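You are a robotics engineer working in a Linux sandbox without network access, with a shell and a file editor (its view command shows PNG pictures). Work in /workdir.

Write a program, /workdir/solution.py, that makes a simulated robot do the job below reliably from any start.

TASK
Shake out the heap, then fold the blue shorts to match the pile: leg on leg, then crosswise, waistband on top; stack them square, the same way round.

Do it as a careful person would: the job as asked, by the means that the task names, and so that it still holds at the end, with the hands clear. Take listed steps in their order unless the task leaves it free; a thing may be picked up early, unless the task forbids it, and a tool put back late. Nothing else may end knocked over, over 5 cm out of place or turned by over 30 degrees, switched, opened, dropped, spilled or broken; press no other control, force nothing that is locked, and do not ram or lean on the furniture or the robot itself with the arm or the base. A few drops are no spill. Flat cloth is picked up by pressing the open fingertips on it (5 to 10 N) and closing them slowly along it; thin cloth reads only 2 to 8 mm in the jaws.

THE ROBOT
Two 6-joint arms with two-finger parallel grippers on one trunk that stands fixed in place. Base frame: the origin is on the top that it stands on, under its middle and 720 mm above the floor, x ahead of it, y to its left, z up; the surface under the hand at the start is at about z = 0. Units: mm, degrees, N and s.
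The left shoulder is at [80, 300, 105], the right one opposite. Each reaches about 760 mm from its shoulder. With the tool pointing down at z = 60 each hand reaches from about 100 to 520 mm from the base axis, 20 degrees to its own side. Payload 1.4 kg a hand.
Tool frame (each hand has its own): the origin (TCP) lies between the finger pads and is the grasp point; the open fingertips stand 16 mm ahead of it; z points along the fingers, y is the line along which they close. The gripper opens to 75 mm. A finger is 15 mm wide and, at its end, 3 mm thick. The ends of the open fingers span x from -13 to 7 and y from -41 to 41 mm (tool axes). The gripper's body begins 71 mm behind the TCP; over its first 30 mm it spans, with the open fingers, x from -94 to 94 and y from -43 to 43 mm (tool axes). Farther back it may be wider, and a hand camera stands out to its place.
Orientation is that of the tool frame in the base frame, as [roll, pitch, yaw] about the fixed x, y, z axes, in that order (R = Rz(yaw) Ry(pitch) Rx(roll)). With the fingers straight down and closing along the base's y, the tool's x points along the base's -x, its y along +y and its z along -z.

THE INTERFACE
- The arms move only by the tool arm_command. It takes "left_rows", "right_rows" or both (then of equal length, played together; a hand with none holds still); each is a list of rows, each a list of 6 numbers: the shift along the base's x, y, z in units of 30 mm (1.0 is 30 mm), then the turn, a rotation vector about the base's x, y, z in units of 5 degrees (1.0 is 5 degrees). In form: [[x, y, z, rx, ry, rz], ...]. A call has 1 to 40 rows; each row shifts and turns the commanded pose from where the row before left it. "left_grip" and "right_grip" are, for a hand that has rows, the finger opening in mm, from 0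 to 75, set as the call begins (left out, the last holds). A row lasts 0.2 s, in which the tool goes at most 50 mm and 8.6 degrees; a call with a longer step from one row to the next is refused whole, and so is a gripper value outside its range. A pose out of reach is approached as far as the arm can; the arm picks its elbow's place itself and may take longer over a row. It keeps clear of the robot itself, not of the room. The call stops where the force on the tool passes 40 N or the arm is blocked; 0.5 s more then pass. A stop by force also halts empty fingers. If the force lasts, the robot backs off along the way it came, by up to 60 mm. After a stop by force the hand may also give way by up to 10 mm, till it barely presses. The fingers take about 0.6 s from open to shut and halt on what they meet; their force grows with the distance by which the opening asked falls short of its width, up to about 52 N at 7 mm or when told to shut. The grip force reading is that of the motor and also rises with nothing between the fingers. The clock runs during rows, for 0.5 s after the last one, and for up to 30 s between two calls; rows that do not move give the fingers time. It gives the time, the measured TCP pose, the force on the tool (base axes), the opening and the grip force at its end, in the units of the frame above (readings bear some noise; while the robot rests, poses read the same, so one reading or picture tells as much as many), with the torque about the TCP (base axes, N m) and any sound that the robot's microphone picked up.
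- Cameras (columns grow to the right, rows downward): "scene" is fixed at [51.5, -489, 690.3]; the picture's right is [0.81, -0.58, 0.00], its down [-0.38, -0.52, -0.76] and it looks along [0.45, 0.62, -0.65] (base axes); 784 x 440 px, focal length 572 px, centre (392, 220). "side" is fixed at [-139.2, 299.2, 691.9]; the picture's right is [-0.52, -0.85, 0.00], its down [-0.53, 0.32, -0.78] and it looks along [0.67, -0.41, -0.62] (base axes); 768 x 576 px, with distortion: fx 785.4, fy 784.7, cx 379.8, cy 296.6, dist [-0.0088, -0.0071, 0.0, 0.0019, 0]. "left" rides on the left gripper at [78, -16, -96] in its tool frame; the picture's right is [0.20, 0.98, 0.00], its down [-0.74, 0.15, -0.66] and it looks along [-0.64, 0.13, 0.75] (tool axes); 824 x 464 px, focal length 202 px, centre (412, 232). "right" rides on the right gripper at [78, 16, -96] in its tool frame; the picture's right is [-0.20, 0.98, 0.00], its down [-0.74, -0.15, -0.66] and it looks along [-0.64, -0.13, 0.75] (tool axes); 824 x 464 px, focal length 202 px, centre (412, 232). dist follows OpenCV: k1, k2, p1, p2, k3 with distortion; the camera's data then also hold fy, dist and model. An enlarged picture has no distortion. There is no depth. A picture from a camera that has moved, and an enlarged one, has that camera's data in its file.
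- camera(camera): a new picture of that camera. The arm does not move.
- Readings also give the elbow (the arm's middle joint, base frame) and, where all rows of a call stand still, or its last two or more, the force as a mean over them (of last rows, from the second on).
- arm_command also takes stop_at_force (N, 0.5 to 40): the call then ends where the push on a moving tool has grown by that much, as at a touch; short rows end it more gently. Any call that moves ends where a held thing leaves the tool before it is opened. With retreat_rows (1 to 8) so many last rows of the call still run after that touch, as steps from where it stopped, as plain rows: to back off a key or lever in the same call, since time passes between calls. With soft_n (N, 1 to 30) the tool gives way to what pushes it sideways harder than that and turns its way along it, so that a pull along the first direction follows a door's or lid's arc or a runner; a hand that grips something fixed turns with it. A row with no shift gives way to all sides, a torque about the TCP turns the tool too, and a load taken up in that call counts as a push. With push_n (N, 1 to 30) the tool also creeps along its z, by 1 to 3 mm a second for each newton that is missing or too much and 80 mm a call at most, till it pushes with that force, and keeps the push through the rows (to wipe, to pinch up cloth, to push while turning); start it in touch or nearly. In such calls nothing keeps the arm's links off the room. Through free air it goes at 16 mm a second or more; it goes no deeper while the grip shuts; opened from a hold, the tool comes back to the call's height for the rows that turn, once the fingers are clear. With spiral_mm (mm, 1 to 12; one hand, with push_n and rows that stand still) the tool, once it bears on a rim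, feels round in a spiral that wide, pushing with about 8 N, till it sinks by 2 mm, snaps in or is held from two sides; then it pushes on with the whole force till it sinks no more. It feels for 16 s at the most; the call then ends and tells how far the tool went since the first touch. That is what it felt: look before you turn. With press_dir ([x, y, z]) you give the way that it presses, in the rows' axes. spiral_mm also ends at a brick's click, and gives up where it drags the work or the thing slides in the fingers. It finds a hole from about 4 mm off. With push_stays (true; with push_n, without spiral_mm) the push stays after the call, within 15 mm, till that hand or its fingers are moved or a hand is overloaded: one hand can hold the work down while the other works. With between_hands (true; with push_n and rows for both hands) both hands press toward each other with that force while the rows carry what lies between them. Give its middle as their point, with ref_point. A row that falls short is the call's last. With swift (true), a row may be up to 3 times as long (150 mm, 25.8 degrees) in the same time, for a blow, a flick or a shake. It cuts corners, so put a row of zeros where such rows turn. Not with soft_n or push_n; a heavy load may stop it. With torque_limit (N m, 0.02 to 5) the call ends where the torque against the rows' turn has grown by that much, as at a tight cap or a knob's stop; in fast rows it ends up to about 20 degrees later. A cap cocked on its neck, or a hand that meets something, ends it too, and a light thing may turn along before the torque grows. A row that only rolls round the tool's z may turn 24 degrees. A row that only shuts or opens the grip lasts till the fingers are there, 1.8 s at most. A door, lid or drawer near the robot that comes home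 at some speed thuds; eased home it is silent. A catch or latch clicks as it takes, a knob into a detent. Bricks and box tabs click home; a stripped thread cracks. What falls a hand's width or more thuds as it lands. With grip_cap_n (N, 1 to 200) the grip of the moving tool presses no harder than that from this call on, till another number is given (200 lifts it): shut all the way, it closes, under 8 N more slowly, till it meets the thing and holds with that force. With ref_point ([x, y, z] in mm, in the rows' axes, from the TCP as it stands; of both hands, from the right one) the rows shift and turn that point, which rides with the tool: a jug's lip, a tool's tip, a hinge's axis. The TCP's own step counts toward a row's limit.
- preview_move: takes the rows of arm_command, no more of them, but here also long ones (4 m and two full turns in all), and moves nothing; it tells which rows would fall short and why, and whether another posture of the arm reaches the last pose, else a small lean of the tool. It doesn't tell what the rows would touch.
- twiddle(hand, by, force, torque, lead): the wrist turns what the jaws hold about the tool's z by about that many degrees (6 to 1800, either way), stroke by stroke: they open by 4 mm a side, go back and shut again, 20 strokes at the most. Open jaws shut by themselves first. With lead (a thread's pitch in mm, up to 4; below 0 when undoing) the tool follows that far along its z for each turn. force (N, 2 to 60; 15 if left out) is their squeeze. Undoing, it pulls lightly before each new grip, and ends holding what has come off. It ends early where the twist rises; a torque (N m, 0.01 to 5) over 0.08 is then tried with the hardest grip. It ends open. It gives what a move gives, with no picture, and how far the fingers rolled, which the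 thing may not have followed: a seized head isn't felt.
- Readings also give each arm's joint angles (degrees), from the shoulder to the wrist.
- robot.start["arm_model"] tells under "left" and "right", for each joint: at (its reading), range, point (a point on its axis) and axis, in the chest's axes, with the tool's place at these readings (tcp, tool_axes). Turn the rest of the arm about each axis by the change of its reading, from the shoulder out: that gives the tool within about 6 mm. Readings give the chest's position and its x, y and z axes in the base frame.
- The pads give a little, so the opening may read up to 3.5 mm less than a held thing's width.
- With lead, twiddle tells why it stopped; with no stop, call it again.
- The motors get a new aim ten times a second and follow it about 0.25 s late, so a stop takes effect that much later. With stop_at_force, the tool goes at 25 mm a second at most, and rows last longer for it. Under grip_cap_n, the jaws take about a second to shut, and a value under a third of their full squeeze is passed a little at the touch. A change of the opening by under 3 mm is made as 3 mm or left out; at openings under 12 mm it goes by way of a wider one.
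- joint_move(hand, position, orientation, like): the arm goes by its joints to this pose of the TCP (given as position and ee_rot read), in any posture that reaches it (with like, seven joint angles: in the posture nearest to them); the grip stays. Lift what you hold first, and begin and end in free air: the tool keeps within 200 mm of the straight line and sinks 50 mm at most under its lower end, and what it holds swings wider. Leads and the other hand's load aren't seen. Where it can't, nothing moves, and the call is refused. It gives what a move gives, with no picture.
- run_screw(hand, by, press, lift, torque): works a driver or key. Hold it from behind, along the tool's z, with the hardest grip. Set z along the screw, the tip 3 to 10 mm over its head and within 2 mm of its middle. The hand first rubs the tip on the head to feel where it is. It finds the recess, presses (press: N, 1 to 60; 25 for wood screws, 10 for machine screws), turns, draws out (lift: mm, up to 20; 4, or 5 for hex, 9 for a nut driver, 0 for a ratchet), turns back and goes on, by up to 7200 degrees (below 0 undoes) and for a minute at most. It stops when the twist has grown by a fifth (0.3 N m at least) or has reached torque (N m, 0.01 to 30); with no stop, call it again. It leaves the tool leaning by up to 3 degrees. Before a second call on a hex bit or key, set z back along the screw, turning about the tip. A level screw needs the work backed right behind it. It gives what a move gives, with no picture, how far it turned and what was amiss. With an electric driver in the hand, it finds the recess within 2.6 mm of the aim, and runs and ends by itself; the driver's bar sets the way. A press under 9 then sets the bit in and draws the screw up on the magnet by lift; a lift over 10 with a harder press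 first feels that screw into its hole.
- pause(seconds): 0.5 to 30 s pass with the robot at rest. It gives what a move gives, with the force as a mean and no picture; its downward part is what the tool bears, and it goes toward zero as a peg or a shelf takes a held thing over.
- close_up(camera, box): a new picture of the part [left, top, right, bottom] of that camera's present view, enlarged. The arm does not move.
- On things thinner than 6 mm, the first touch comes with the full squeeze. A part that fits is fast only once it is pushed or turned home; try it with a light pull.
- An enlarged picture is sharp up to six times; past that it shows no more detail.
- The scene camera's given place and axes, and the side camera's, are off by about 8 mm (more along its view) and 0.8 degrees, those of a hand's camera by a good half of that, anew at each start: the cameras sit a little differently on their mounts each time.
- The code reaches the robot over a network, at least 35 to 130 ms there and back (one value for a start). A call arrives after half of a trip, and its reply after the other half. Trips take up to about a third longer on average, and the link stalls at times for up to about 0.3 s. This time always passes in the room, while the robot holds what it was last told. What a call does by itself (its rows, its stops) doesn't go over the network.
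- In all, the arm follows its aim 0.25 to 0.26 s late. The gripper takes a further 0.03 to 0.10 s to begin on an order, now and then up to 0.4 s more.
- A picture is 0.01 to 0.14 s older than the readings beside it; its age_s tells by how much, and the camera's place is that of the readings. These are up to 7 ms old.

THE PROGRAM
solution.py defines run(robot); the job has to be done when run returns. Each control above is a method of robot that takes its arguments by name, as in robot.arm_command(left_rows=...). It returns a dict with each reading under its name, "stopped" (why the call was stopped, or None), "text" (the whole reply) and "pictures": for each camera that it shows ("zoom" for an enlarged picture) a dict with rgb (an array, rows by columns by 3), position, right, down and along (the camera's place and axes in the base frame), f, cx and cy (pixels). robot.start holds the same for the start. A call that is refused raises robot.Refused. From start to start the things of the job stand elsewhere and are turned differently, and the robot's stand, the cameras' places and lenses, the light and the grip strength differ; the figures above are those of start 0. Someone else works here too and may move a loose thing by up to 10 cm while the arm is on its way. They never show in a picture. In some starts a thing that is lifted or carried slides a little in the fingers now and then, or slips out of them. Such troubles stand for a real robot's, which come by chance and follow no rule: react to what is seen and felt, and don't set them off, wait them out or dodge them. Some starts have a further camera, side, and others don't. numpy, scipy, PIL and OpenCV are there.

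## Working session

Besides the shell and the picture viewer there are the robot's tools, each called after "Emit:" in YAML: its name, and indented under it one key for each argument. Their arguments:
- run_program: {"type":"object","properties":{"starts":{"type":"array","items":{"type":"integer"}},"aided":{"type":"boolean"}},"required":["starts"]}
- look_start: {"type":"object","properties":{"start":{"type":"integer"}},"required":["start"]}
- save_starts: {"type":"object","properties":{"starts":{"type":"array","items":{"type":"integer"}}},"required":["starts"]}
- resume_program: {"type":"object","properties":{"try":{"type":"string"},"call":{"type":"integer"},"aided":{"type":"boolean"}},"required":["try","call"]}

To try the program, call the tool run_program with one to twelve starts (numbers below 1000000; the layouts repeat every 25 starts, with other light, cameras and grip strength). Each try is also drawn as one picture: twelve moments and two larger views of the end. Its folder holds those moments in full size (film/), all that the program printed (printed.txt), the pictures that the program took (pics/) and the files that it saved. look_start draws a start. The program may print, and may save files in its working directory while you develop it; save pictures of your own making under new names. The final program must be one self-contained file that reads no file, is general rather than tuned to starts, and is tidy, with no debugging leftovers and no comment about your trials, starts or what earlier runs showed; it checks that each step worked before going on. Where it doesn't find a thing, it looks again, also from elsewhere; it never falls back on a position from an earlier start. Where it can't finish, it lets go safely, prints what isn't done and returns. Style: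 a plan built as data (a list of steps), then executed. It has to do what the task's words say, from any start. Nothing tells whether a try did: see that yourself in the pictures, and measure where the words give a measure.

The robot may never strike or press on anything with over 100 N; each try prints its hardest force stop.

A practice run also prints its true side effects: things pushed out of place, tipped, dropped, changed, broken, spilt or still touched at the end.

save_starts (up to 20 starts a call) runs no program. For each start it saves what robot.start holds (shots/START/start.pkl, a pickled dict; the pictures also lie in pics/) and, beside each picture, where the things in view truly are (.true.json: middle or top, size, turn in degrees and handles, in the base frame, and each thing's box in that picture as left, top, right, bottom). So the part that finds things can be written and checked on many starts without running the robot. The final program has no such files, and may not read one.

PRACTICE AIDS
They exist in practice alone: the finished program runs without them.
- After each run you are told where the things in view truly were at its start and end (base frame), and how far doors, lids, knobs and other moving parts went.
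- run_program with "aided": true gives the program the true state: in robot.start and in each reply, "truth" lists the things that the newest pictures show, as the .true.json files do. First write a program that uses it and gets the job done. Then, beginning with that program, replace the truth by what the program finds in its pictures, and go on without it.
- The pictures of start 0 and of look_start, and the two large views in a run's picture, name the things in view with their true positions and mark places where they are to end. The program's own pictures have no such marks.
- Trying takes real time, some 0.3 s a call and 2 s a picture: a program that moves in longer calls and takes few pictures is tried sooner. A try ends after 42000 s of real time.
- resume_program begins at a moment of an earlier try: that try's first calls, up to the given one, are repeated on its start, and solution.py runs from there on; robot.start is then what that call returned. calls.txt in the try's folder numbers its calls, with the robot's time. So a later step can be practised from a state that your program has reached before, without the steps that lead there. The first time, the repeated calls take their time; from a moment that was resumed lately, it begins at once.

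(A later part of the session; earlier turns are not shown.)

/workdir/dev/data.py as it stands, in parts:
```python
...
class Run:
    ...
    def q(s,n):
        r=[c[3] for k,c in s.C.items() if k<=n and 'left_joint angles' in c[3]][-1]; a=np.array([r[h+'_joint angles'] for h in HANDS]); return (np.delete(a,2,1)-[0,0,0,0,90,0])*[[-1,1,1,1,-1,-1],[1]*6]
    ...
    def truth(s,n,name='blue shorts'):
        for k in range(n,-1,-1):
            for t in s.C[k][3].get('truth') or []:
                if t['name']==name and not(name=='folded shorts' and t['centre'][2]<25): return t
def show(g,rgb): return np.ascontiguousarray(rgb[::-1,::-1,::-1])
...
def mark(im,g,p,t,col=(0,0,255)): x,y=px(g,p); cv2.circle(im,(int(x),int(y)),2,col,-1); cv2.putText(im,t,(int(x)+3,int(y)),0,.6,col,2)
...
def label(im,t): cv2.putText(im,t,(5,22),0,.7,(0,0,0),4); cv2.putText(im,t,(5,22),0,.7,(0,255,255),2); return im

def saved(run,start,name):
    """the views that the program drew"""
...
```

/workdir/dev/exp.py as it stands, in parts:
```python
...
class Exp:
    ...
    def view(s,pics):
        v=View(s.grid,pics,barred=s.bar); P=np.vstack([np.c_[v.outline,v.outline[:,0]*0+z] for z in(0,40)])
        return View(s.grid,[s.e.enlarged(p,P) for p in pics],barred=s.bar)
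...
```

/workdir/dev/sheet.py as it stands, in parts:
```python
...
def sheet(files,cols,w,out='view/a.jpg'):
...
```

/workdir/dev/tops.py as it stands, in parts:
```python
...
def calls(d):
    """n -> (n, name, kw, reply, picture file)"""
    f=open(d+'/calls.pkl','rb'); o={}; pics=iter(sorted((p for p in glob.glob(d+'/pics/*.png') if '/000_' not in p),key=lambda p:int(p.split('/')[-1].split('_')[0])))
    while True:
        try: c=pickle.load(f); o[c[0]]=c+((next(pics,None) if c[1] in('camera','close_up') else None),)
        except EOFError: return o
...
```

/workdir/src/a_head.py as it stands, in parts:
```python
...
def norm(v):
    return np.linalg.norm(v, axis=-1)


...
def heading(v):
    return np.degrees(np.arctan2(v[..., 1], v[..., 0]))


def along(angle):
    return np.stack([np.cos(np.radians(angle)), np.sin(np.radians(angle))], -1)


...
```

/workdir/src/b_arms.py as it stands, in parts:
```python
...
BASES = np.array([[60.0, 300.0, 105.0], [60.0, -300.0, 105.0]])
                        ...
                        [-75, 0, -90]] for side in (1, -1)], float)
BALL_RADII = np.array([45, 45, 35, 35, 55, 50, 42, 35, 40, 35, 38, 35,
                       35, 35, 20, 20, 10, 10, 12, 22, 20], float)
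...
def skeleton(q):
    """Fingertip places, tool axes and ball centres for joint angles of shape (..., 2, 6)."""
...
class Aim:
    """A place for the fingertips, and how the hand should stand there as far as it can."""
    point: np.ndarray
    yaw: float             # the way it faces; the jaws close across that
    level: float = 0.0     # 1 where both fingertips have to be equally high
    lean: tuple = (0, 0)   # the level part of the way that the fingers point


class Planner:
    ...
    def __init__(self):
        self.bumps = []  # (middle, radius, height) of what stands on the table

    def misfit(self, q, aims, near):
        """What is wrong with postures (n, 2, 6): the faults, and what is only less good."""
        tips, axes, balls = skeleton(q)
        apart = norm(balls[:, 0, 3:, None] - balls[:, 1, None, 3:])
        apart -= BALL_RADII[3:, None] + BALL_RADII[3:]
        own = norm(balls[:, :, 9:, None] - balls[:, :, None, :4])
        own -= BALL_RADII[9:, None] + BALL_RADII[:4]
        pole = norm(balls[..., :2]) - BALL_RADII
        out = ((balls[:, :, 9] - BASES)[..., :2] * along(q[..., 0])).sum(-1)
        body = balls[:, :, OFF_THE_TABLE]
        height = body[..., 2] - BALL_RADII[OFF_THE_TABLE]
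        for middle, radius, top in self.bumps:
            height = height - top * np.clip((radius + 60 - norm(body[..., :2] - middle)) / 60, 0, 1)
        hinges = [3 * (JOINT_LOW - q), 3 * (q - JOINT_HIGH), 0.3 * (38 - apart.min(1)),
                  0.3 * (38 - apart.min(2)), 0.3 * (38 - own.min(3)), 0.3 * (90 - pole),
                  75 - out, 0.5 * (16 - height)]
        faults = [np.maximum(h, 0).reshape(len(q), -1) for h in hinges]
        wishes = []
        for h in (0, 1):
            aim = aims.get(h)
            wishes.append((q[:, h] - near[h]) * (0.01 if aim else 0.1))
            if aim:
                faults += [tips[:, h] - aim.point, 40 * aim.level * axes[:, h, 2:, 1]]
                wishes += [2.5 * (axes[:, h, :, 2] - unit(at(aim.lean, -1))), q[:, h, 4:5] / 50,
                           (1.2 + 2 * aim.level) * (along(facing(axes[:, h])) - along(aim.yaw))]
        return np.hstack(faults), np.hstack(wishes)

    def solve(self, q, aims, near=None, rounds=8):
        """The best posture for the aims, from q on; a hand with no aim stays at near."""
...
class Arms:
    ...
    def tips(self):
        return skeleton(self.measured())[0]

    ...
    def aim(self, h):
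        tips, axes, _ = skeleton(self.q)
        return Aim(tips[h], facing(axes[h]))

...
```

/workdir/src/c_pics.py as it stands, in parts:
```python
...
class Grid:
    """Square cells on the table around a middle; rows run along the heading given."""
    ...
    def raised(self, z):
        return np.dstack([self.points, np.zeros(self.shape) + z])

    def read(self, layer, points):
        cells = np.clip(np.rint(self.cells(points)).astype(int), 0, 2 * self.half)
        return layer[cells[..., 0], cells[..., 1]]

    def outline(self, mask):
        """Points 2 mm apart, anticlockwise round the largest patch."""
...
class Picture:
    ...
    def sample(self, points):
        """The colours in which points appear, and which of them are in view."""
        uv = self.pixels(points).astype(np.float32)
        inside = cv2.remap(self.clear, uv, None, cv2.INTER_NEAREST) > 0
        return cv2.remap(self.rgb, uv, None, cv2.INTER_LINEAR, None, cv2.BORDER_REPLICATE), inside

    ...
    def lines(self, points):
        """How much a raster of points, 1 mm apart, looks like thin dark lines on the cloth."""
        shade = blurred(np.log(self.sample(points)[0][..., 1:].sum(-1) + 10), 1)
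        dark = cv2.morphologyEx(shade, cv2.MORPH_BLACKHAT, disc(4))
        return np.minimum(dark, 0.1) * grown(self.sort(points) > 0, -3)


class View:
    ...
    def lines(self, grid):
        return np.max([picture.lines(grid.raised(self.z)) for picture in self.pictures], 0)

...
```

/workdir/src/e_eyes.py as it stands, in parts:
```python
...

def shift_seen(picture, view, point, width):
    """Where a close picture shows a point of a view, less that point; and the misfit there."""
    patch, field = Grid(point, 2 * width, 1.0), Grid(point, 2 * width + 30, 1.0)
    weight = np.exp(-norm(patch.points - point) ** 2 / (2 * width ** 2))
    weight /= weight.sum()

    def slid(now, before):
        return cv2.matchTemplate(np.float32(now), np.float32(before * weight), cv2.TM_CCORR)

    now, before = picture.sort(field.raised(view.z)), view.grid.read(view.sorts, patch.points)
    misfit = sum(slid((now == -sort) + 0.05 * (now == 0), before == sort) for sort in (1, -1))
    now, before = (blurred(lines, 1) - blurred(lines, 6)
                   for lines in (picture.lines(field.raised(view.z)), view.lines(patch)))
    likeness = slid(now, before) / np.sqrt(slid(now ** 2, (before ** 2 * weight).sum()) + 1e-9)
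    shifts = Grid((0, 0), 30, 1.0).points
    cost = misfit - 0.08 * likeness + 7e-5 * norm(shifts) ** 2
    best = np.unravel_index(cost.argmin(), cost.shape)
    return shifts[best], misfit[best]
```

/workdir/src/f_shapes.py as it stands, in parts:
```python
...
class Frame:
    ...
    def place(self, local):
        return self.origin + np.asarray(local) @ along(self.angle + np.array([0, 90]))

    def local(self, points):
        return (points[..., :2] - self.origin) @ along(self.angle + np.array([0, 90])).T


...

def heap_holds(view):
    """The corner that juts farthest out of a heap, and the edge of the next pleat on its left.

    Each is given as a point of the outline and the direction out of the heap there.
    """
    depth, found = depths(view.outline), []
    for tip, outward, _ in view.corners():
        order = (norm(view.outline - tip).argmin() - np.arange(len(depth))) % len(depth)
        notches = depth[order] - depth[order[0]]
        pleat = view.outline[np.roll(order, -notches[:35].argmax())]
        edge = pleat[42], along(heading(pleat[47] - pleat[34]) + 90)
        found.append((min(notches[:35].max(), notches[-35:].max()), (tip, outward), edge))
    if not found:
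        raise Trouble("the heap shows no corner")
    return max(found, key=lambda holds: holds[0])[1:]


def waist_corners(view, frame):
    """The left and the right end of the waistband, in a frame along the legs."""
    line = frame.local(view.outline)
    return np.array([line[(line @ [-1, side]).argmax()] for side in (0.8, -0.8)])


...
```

View /workdir/view/a.jpg

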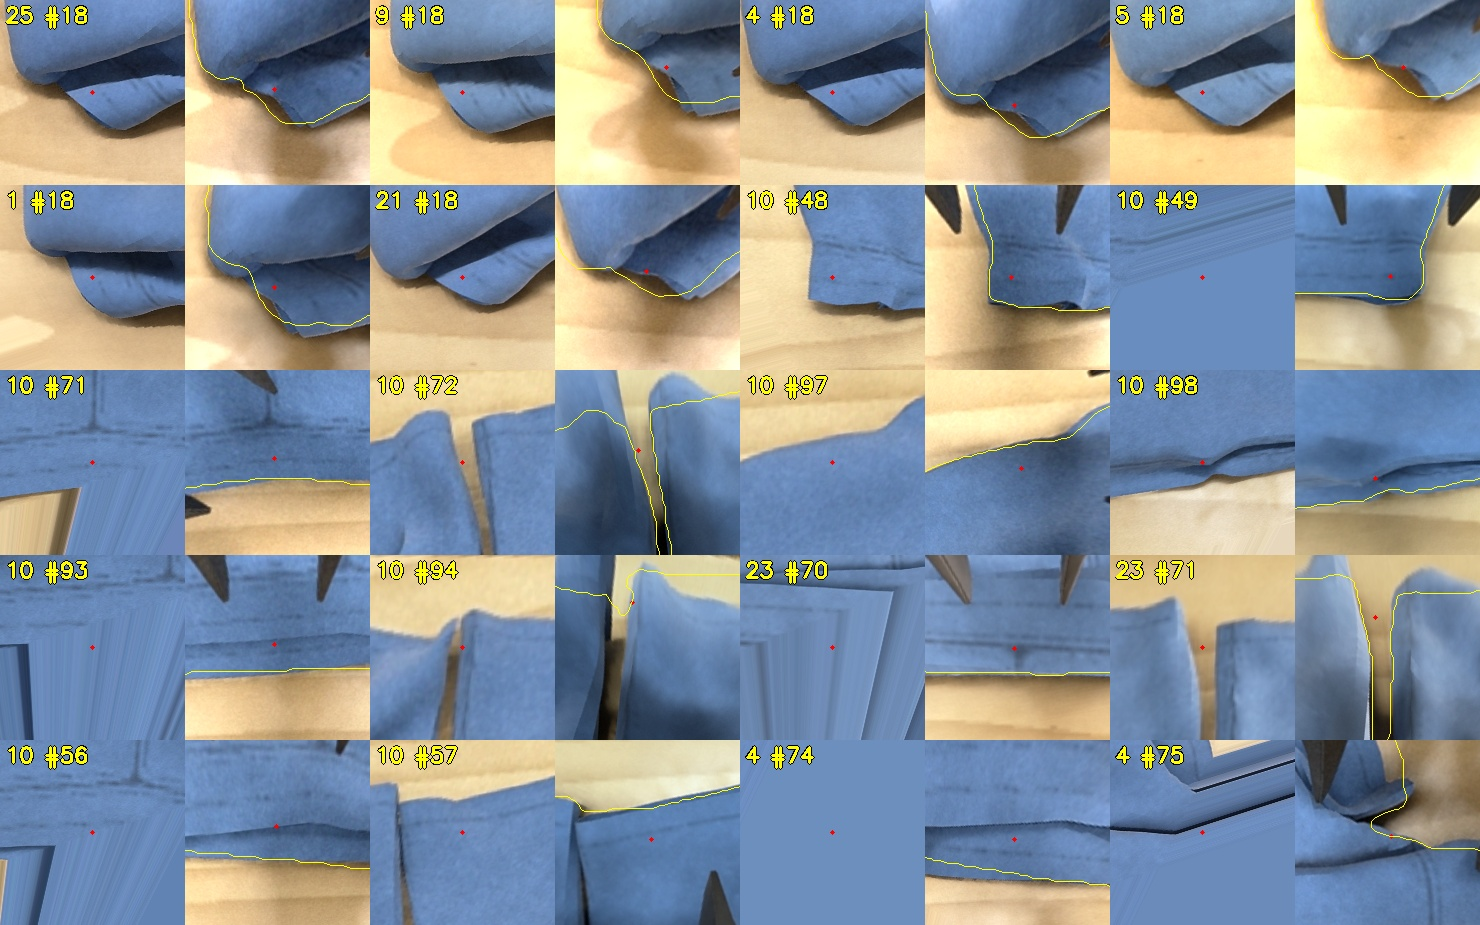

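```bash
cd /workdir && cat > /tmp/a.py <<'E'
import sys; sys.path.insert(0,'/workdir/dev')
from data import *
import re
for d in sorted(glob.glob('runs/01[123]_*')):
    C=calls(d); run,s=d[5:8],int(d.split('start')[1])
    for n,c in C.items():
        t=c[3].get('text','')
        if 'would meet' in t or (run=='013' and c[3].get('stopped')):
            R=Run(run,s); q=R.q(n); b=skeleton(q)[2]; D=norm(b[0][:,None]-b[1])-BALL_RADII[:,None]-BALL_RADII; o=np.dstack(np.unravel_index(D.ravel().argsort()[:3],D.shape))[0]
            print(run,s,n,[(int(i),int(j),int(D[i,j])) for i,j in o],q.round().astype(int).tolist(),skeleton(q)[0].round().astype(int).tolist(),(re.findall(r'would meet.*',t)+[str(c[3]['stopped'])])[0][:70])
E
python3 /tmp/a.py; tail -5 runs/013_start7/log.txt | cut -c1-200;  tail -6 runs/013_start1/log.txt | cut -c1-200; tail -5 runs/013_start23/log.txt | cut -c1-200
```

```text
011 20 58 [(13, 20, 46), (15, 20, 51), (20, 9, 56)] [[-67, -45, 153, 48, -38, -54], [64, 63, 27, 84, 10, -116]] [[198, 187, 44], [358, 162, 42]] would meet the robot's body; short by 8.0 mm and 2.0 degrees)
011 20 59 [(13, 20, 48), (15, 20, 51), (20, 9, 58)] [[-67, -45, 153, 48, -37, -54], [64, 64, 26, 85, 8, -116]] [[198, 186, 43], [357, 159, 34]] would meet the robot's body; short by 7.0 mm and 2.0 degrees)
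011 20 60 [(13, 20, 53), (15, 20, 53), (20, 9, 65)] [[-67, -45, 153, 48, -37, -54], [63, 63, 29, 84, 6, -116]] [[198, 187, 43], [355, 152, 25]] would meet the robot's body; short by 16.0 mm and 3.0 degrees)
011 20 61 [(15, 20, 50), (13, 20, 52), (13, 11, 63)] [[-67, -45, 153, 48, -37, -54], [63, 63, 30, 84, 5, -116]] [[198, 187, 43], [352, 148, 18]] would meet the robot's body; short by 24.0 mm and 4.0 degrees)
011 20 62 [(15, 20, 49), (13, 20, 51), (13, 11, 63)] [[-67, -45, 153, 48, -37, -54], [63, 63, 32, 84, 5, -115]] [[198, 187, 43], [350, 147, 14]] would meet the robot's body; short by 8.0 mm and 2.0 degrees)
011 20 63 [(15, 20, 50), (13, 20, 53), (13, 11, 64)] [[-67, -45, 153, 48, -37, -54], [63, 63, 32, 84, 4, -115]] [[198, 187, 43], [349, 147, 10]] would meet the robot's body; short by 10.0 mm and 3.0 degrees)
011 20 64 [(15, 20, 50), (13, 20, 54), (13, 11, 66)] [[-67, -45, 153, 48, -37, -54], [62, 63, 32, 83, 3, -115]] [[198, 187, 43], [348, 148, 8]] would meet the robot's body; short by 11.0 mm and 3.0 degrees)
011 20 65 [(15, 20, 51), (13, 20, 56), (13, 11, 67)] [[-67, -45, 153, 48, -37, -54], [62, 63, 32, 83, 2, -115]] [[198, 187, 43], [349, 148, 5]] would meet the robot's body; short by 8.0 mm and 2.0 degrees)
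011 6 57 [(10, 5, 20), (10, 6, 38), (10, 4, 40)] [[-62, 3, 114, 51, -12, -44], [44, 55, 34, 74, 14, 41]] [[205, 38, 50], [448, 50, 60]] would meet the other arm; short by 6.0 mm and 3.0 degrees)
011 6 64 [(10, 5, 18), (10, 4, 36), (10, 6, 37)] [[-59, 9, 115, 51, -8, -54], [41, 62, 33, 77, 10, 46]] [[206, 40, 18], [442, 36, 7]] would meet the other arm; short by 11.0 mm and 2.0 degrees)
011 6 92 [(5, 10, 18), (4, 10, 20), (6, 10, 52)] [[-28, 36, 56, 80, 10, 63], [69, 18, 91, 39, 3, -22]] [[453, 100, 111], [244, 114, 93]] would meet the other arm; short by 19.0 mm and 1.0 degrees)
011 6 93 [(5, 10, 18), (4, 10, 26), (6, 10, 48)] [[-29, 32, 55, 81, 8, 63], [69, 18, 90, 40, 3, -22]] [[449, 100, 140], [244, 113, 96]] would meet the other arm; short by 27.0 mm and 0.0 degrees)
013 1 63 [(13, 12, 197), (13, 14, 208), (10, 10, 213)] [[-11, -1, 131, 65, 5, -14], [42, 18, 105, 56, -3, 42]] [[186, 247, 23], [268, -63, 20]] stopped in row 1 (right hand): the force on the tool passed its limit 
013 10 107 [(5, 10, 26), (6, 10, 41), (4, 10, 46)] [[-26, 36, 49, 83, 9, 55], [66, 17, 78, 60, 0, -40]] [[460, 108, 141], [261, 74, 148]] would meet the other arm; short by 7.0 mm and 0.0 degrees)
013 10 108 [(5, 10, 21), (6, 10, 35), (4, 10, 43)] [[-28, 36, 46, 86, 4, 55], [66, 17, 77, 63, 1, -40]] [[457, 112, 157], [257, 67, 150]] would meet the other arm; short by 25.0 mm and 1.0 degrees)
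013 23 45 [(16, 16, 40), (12, 19, 41), (19, 12, 43)] [[-59, -30, 159, 38, -37, 113], [58, 63, 27, 69, 6, 16]] [[274, 219, 41], [357, 166, 33]] stopped in row 5 (left hand): the held thing left the tool; the comman
013 25 109 [(5, 10, 35), (4, 10, 45), (4, 20, 52)] [[-25, 48, 38, 81, 8, 56], [62, 15, 91, 47, -8, -37]] [[507, 101, 98], [259, 75, 103]] would meet the other arm; short by 9.0 mm and 1.0 degrees)
013 7 116 [(10, 5, 38), (10, 6, 39), (10, 4, 68)] [[-66, -15, 147, 14, 1, 0], [57, 60, 37, 82, 2, -116]] [[174, 39, 7], [384, 112, 10]] would meet the robot's body; short by 7.0 mm and 1.0 degrees)
013 7 117 [(10, 5, 38), (10, 6, 39), (10, 4, 68)] [[-66, -15, 147, 14, 1, 0], [57, 60, 37, 82, 2, -116]] [[174, 39, 7], [384, 112, 9]] would meet the robot's body; short by 12.0 mm and 2.0 degrees)
013 7 118 [(10, 6, 40), (10, 5, 40), (10, 4, 69)] [[-66, -16, 147, 13, 2, 1], [57, 60, 37, 83, 3, -116]] [[172, 35, 9], [386, 106, 12]] stopped in row 1 (left hand): the force on the tool passed its limit a
#116 t=187.1 real=4488 cpu=0.04 5  L[170.  48.  19.] F[-1.  8. 22.] w59.3 R[384. 112.  26.] F[ 2.  2. 15.] w51.9  left hand out of reach, approached as far as the arm can: row 4 (row 4: the arm would 
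#117 t=187.9 real=4506 cpu=0.00 1  L[170.  48.  19.] F[-2.  9. 24.] w59.3 R[383. 112.  25.] F[ 2.  2. 17.] w51.9  left hand out of reach, approached as far as the arm can: row 1 (row 1: the arm would 
pressed {0: array([-4.5,  6.8,  6.6]), 1: array([-5.1,  0.5,  9.1])}
#118 t=189.1 real=4530 cpu=0.00 1 {'left_grip': 0, 'right_grip': 0, 'grip_cap_n': 50} L[169.  44.  23.] F[-1.  4.  8.] w0.0 R[385. 106.  28.] F[ 1. -0.  5.] w22.6 STOP stopped in row 1 (left hand): th
TROUBLE the arms were stopped (stopped in row 1 (left hand): the force on the tool passed its limit at 40 N (the readings are from after the stop); the commanded pose is now the measured one)
shift 1 [ -0. -10.] 0.011
#60 t=84.4 real=2450 cpu=0.04 3  L[193. 247.  38.] F[ 1. -1.  2.] w43.6 R[271. -68.  56.] F[ 1.  3. 15.] w44.4 
#61 t=85.2 real=2489 cpu=0.00 1  L[192. 248.  38.] F[ 1. -1.  2.] w43.6 R[271. -69.  55.] F[ 0.  2. 24.] w44.2 
#62 t=86.0 real=2534 cpu=0.00 1  L[191. 248.  38.] F[ 0. -1.  2.] w43.6 R[269. -70.  52.] F[ 1.  1. 26.] w44.2 
#63 t=86.6 real=2573 cpu=0.05 6  L[190. 248.  39.] F[ 0. -0.  1.] w43.6 R[267. -63.  36.] F[ 0.  1. -0.] w44.4 STOP stopped in row 1 (right hand): the force on the tool passed its limit at 41 N (the r
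TROUBLE the arms were stopped (stopped in row 1 (right hand): the force on the tool passed its limit at 41 N (the readings are from after the stop); the commanded pose is now the measured one)
#42 t=51.0 real=1037 cpu=0.00 1 {'left_grip': 0, 'right_grip': 0, 'grip_cap_n': 50} L[261. 217.  12.] F[-14.  -0.  19.] w0.0 R[353. 167.  23.] F[-2. -2. 10.] w2.7 
#43 t=None real=1046 cpu=0.00 camera left ([[470, 217, 1], [371, 345, 1], [275, 280, 6], [339, 164, 4], [355, 280, 2]], 0.18, 103.0)
#44 t=None real=1056 cpu=0.00 camera right ([[470, 217, 1], [371, 345, 1], [275, 280, 6], [339, 164, 4], [355, 280, 2]], 0.18, 103.0)
#45 t=53.6 real=1156 cpu=0.06 5  L[264. 217.  54.] F[ 0.  0. -2.] w0.0 R[352. 162.  48.] F[ 0. -1. -2.] w2.6 STOP stopped in row 5 (left hand): the held thing left the tool; the commanded pose is now 
TROUBLE the arms were stopped (stopped in row 5 (left hand): the held thing left the tool; the commanded pose is now the measured one)
```

```bash
cd /workdir && python3 - <<'E'
s=open('src/b_arms.py').read()
s=s.replace("[45, 45, 35, 35, 55, 50, 42, 35, 40, 35, 38, 35,","[45, 45, 35, 35, 58, 60, 48, 35, 40, 35, 42, 35,")
s=s.replace("        self.bumps = []  # (middle, radius, height) of what stands on the table","        # Middle, radius and height of what stands on the table; at first the arms' own plates.\n        self.bumps = [(base[:2], 110, 25) for base in BASES]")
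s=s.replace("""                faults += [tips[:, h] - aim.point, 40 * aim.level * axes[:, h, 2:, 1]]
""","""                slant = axes[:, h, None, :, 1] @ at(aim.lean, -1)
                faults += [tips[:, h] - aim.point, 40 * aim.level * slant]
""").replace("(1.2 + 2 * aim.level)","(1.2 + 4 * aim.level)").replace("# 1 where both fingertips have to be equally high","# 1 where the jaws may slant no more than the lean asks")
open('src/b_arms.py','w').write(s)
s=open('src/e_eyes.py').read()
s=s.replace('''def shift_seen(picture, view, point, width):
    """Where a close picture shows a point of a view, less that point; and the misfit there."""
    patch, field = Grid(point, 2 * width, 1.0), Grid(point, 2 * width + 30, 1.0)
    weight = np.exp(-norm(patch.points - point) ** 2 / (2 * width ** 2))
''','''def shift_seen(picture, view, point):
    """Where a close picture shows a point of a view, less that point; and the misfit there."""
    patch, field = Grid(point, 66, 1.0), Grid(point, 96, 1.0)
    weight = np.exp(-norm(patch.points - point) ** 2 / (2 * 33 ** 2))
''')
s+='''def trusted(shift, sight, relief):
    """The part of a shift that cloth of that relief would not feign along this line of sight."""
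    slope = sight[:2] / sight[2]
    doubt = relief ** 2 * (np.outer(slope, slope) + 0.16 * np.eye(2))
    return 25 * np.linalg.solve(25 * np.eye(2) + doubt, shift)


'''
open('src/e_eyes.py','w').write(s)
s=open('src/f_shapes.py').read()
s=s.replace('''def heap_holds(view):
    """The corner that juts farthest out of a heap, and the edge of the next pleat on its left.
''','''def heap_holds(view):
    """The corner that juts farthest out of a heap, and the tip of the next pleat on its left.
''').replace('''        edge = pleat[42], along(heading(pleat[47] - pleat[34]) + 90)
''','''        bulge = pleat[:50] @ along(heading(pleat[50] - pleat[0]) + 90)
        edge = pleat[:50][bulge > bulge.max() - 2].mean(0), along(heading(pleat[47] - pleat[34]) + 90)
''').replace('''    return np.array([line[(line @ [-1, side]).argmax()] for side in (0.8, -0.8)])
''','''    return view.outline[(line @ [[-1, -1], [0.8, -0.8]]).argmax(0)]


def centre_seam(view, left, right):
    """Where the centre seam comes to the waistband's edge, and how clearly it shows."""
    waist = Frame((left + right) / 2, heading(left - right) - 90)
    line = waist.local(view.outline)
    line = line[line[:, 0] < 70]
    sides = np.arange(-70, 71)
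    edge = np.c_[line[abs(line[:, 1:] - sides).argmin(0), 0], sides]
    grid = Grid(waist.place([90, 0]), 100, 1.0, waist.angle)
    ways = np.arange(8, 80, 2)[:, None, None] * along(np.arange(-12, 13)) + [42, 0]
    seams = grid.read(view.lines(grid), waist.place(edge[:, None, None] + ways))
    clearness = np.percentile(seams, 30, axis=1).max(1)
    best = (np.sqrt(clearness) / (1 + (sides / 50) ** 2)).argmax()
    return waist.place(edge[best]), clearness[best]
''')
open('src/f_shapes.py','w').write(s)
E
cat > /tmp/a.py <<'E'
import sys; sys.path.insert(0,'/workdir/dev')
from data import *
ims=[]
for run,ss in (('013',[10,25]),('012',[9,10,23,4]),('011',[10,23,4,9,6,11,33])):
  for s in ss:
    for v in saved(run,s,'spread'):
        e=waist_corners(v,Frame(0,0)); M,c=centre_seam(v,*e); t=v.R.truth(v.n); print(run,s,M,round(float(c),3),t['neck'],norm(e[0]-e[1]).round())
        g=Grid(e.mean(0)+[70,0],(120,215),1.15); A=[p.sample(g.raised(3)) for p in v.pictures]; im=show(g,np.where(A[1][1][...,None],A[1][0],A[0][0]))
        for p in (*e,M): mark(im,g,p,'')
        ims.append(label(im,f'{s} {c:.3f}'))
os.remove('view/a.jpg'); sheet(ims,4,374)
E
python3 /tmp/a.py
```

```text
013 10 [212.7 127.4] 0.1 [207.0, 141.0, 2.0] 350.0
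013 10 [180.  110.4] 0.1 [179.0, 115.0, 2.0] 329.0
013 25 [202.  128.4] 0.099 [203.0, 140.0, 2.0] 343.0
013 25 [178.   95.7] 0.046 [197.0, 102.0, 2.0] 369.0
012 9 [146.3  97.4] 0.1 [147.0, 126.0, 2.0] 378.0
012 10 [154.   90.4] 0.088 [149.0, 142.0, 2.0] 360.0
012 23 [140.   91.3] 0.082 [192.0, 130.0, 19.0] 383.0
012 4 [91.8  1.4] 0.055 [99.0, 63.0, 2.0] 374.0
011 10 [172.1  73.2] 0.1 [172.0, 94.0, 2.0] 355.0
011 23 [172.   76.7] 0.077 [182.0, 150.0, 11.0] 348.0
011 4 [163.8  11.7] 0.072 [167.0, 49.0, 2.0] 385.0
011 9 [136.  115.6] 0.011 [139.0, 92.0, 2.0] 379.0
011 6 [182.3  32.1] 0.1 [181.0, 67.0, 2.0] 425.0
011 11 [180.4 105.3] 0.1 [181.0, 132.0, 2.0] 367.0
011 33 [187.8  50.3] 0.014 [174.0, 50.0, 8.0] 410.0
```

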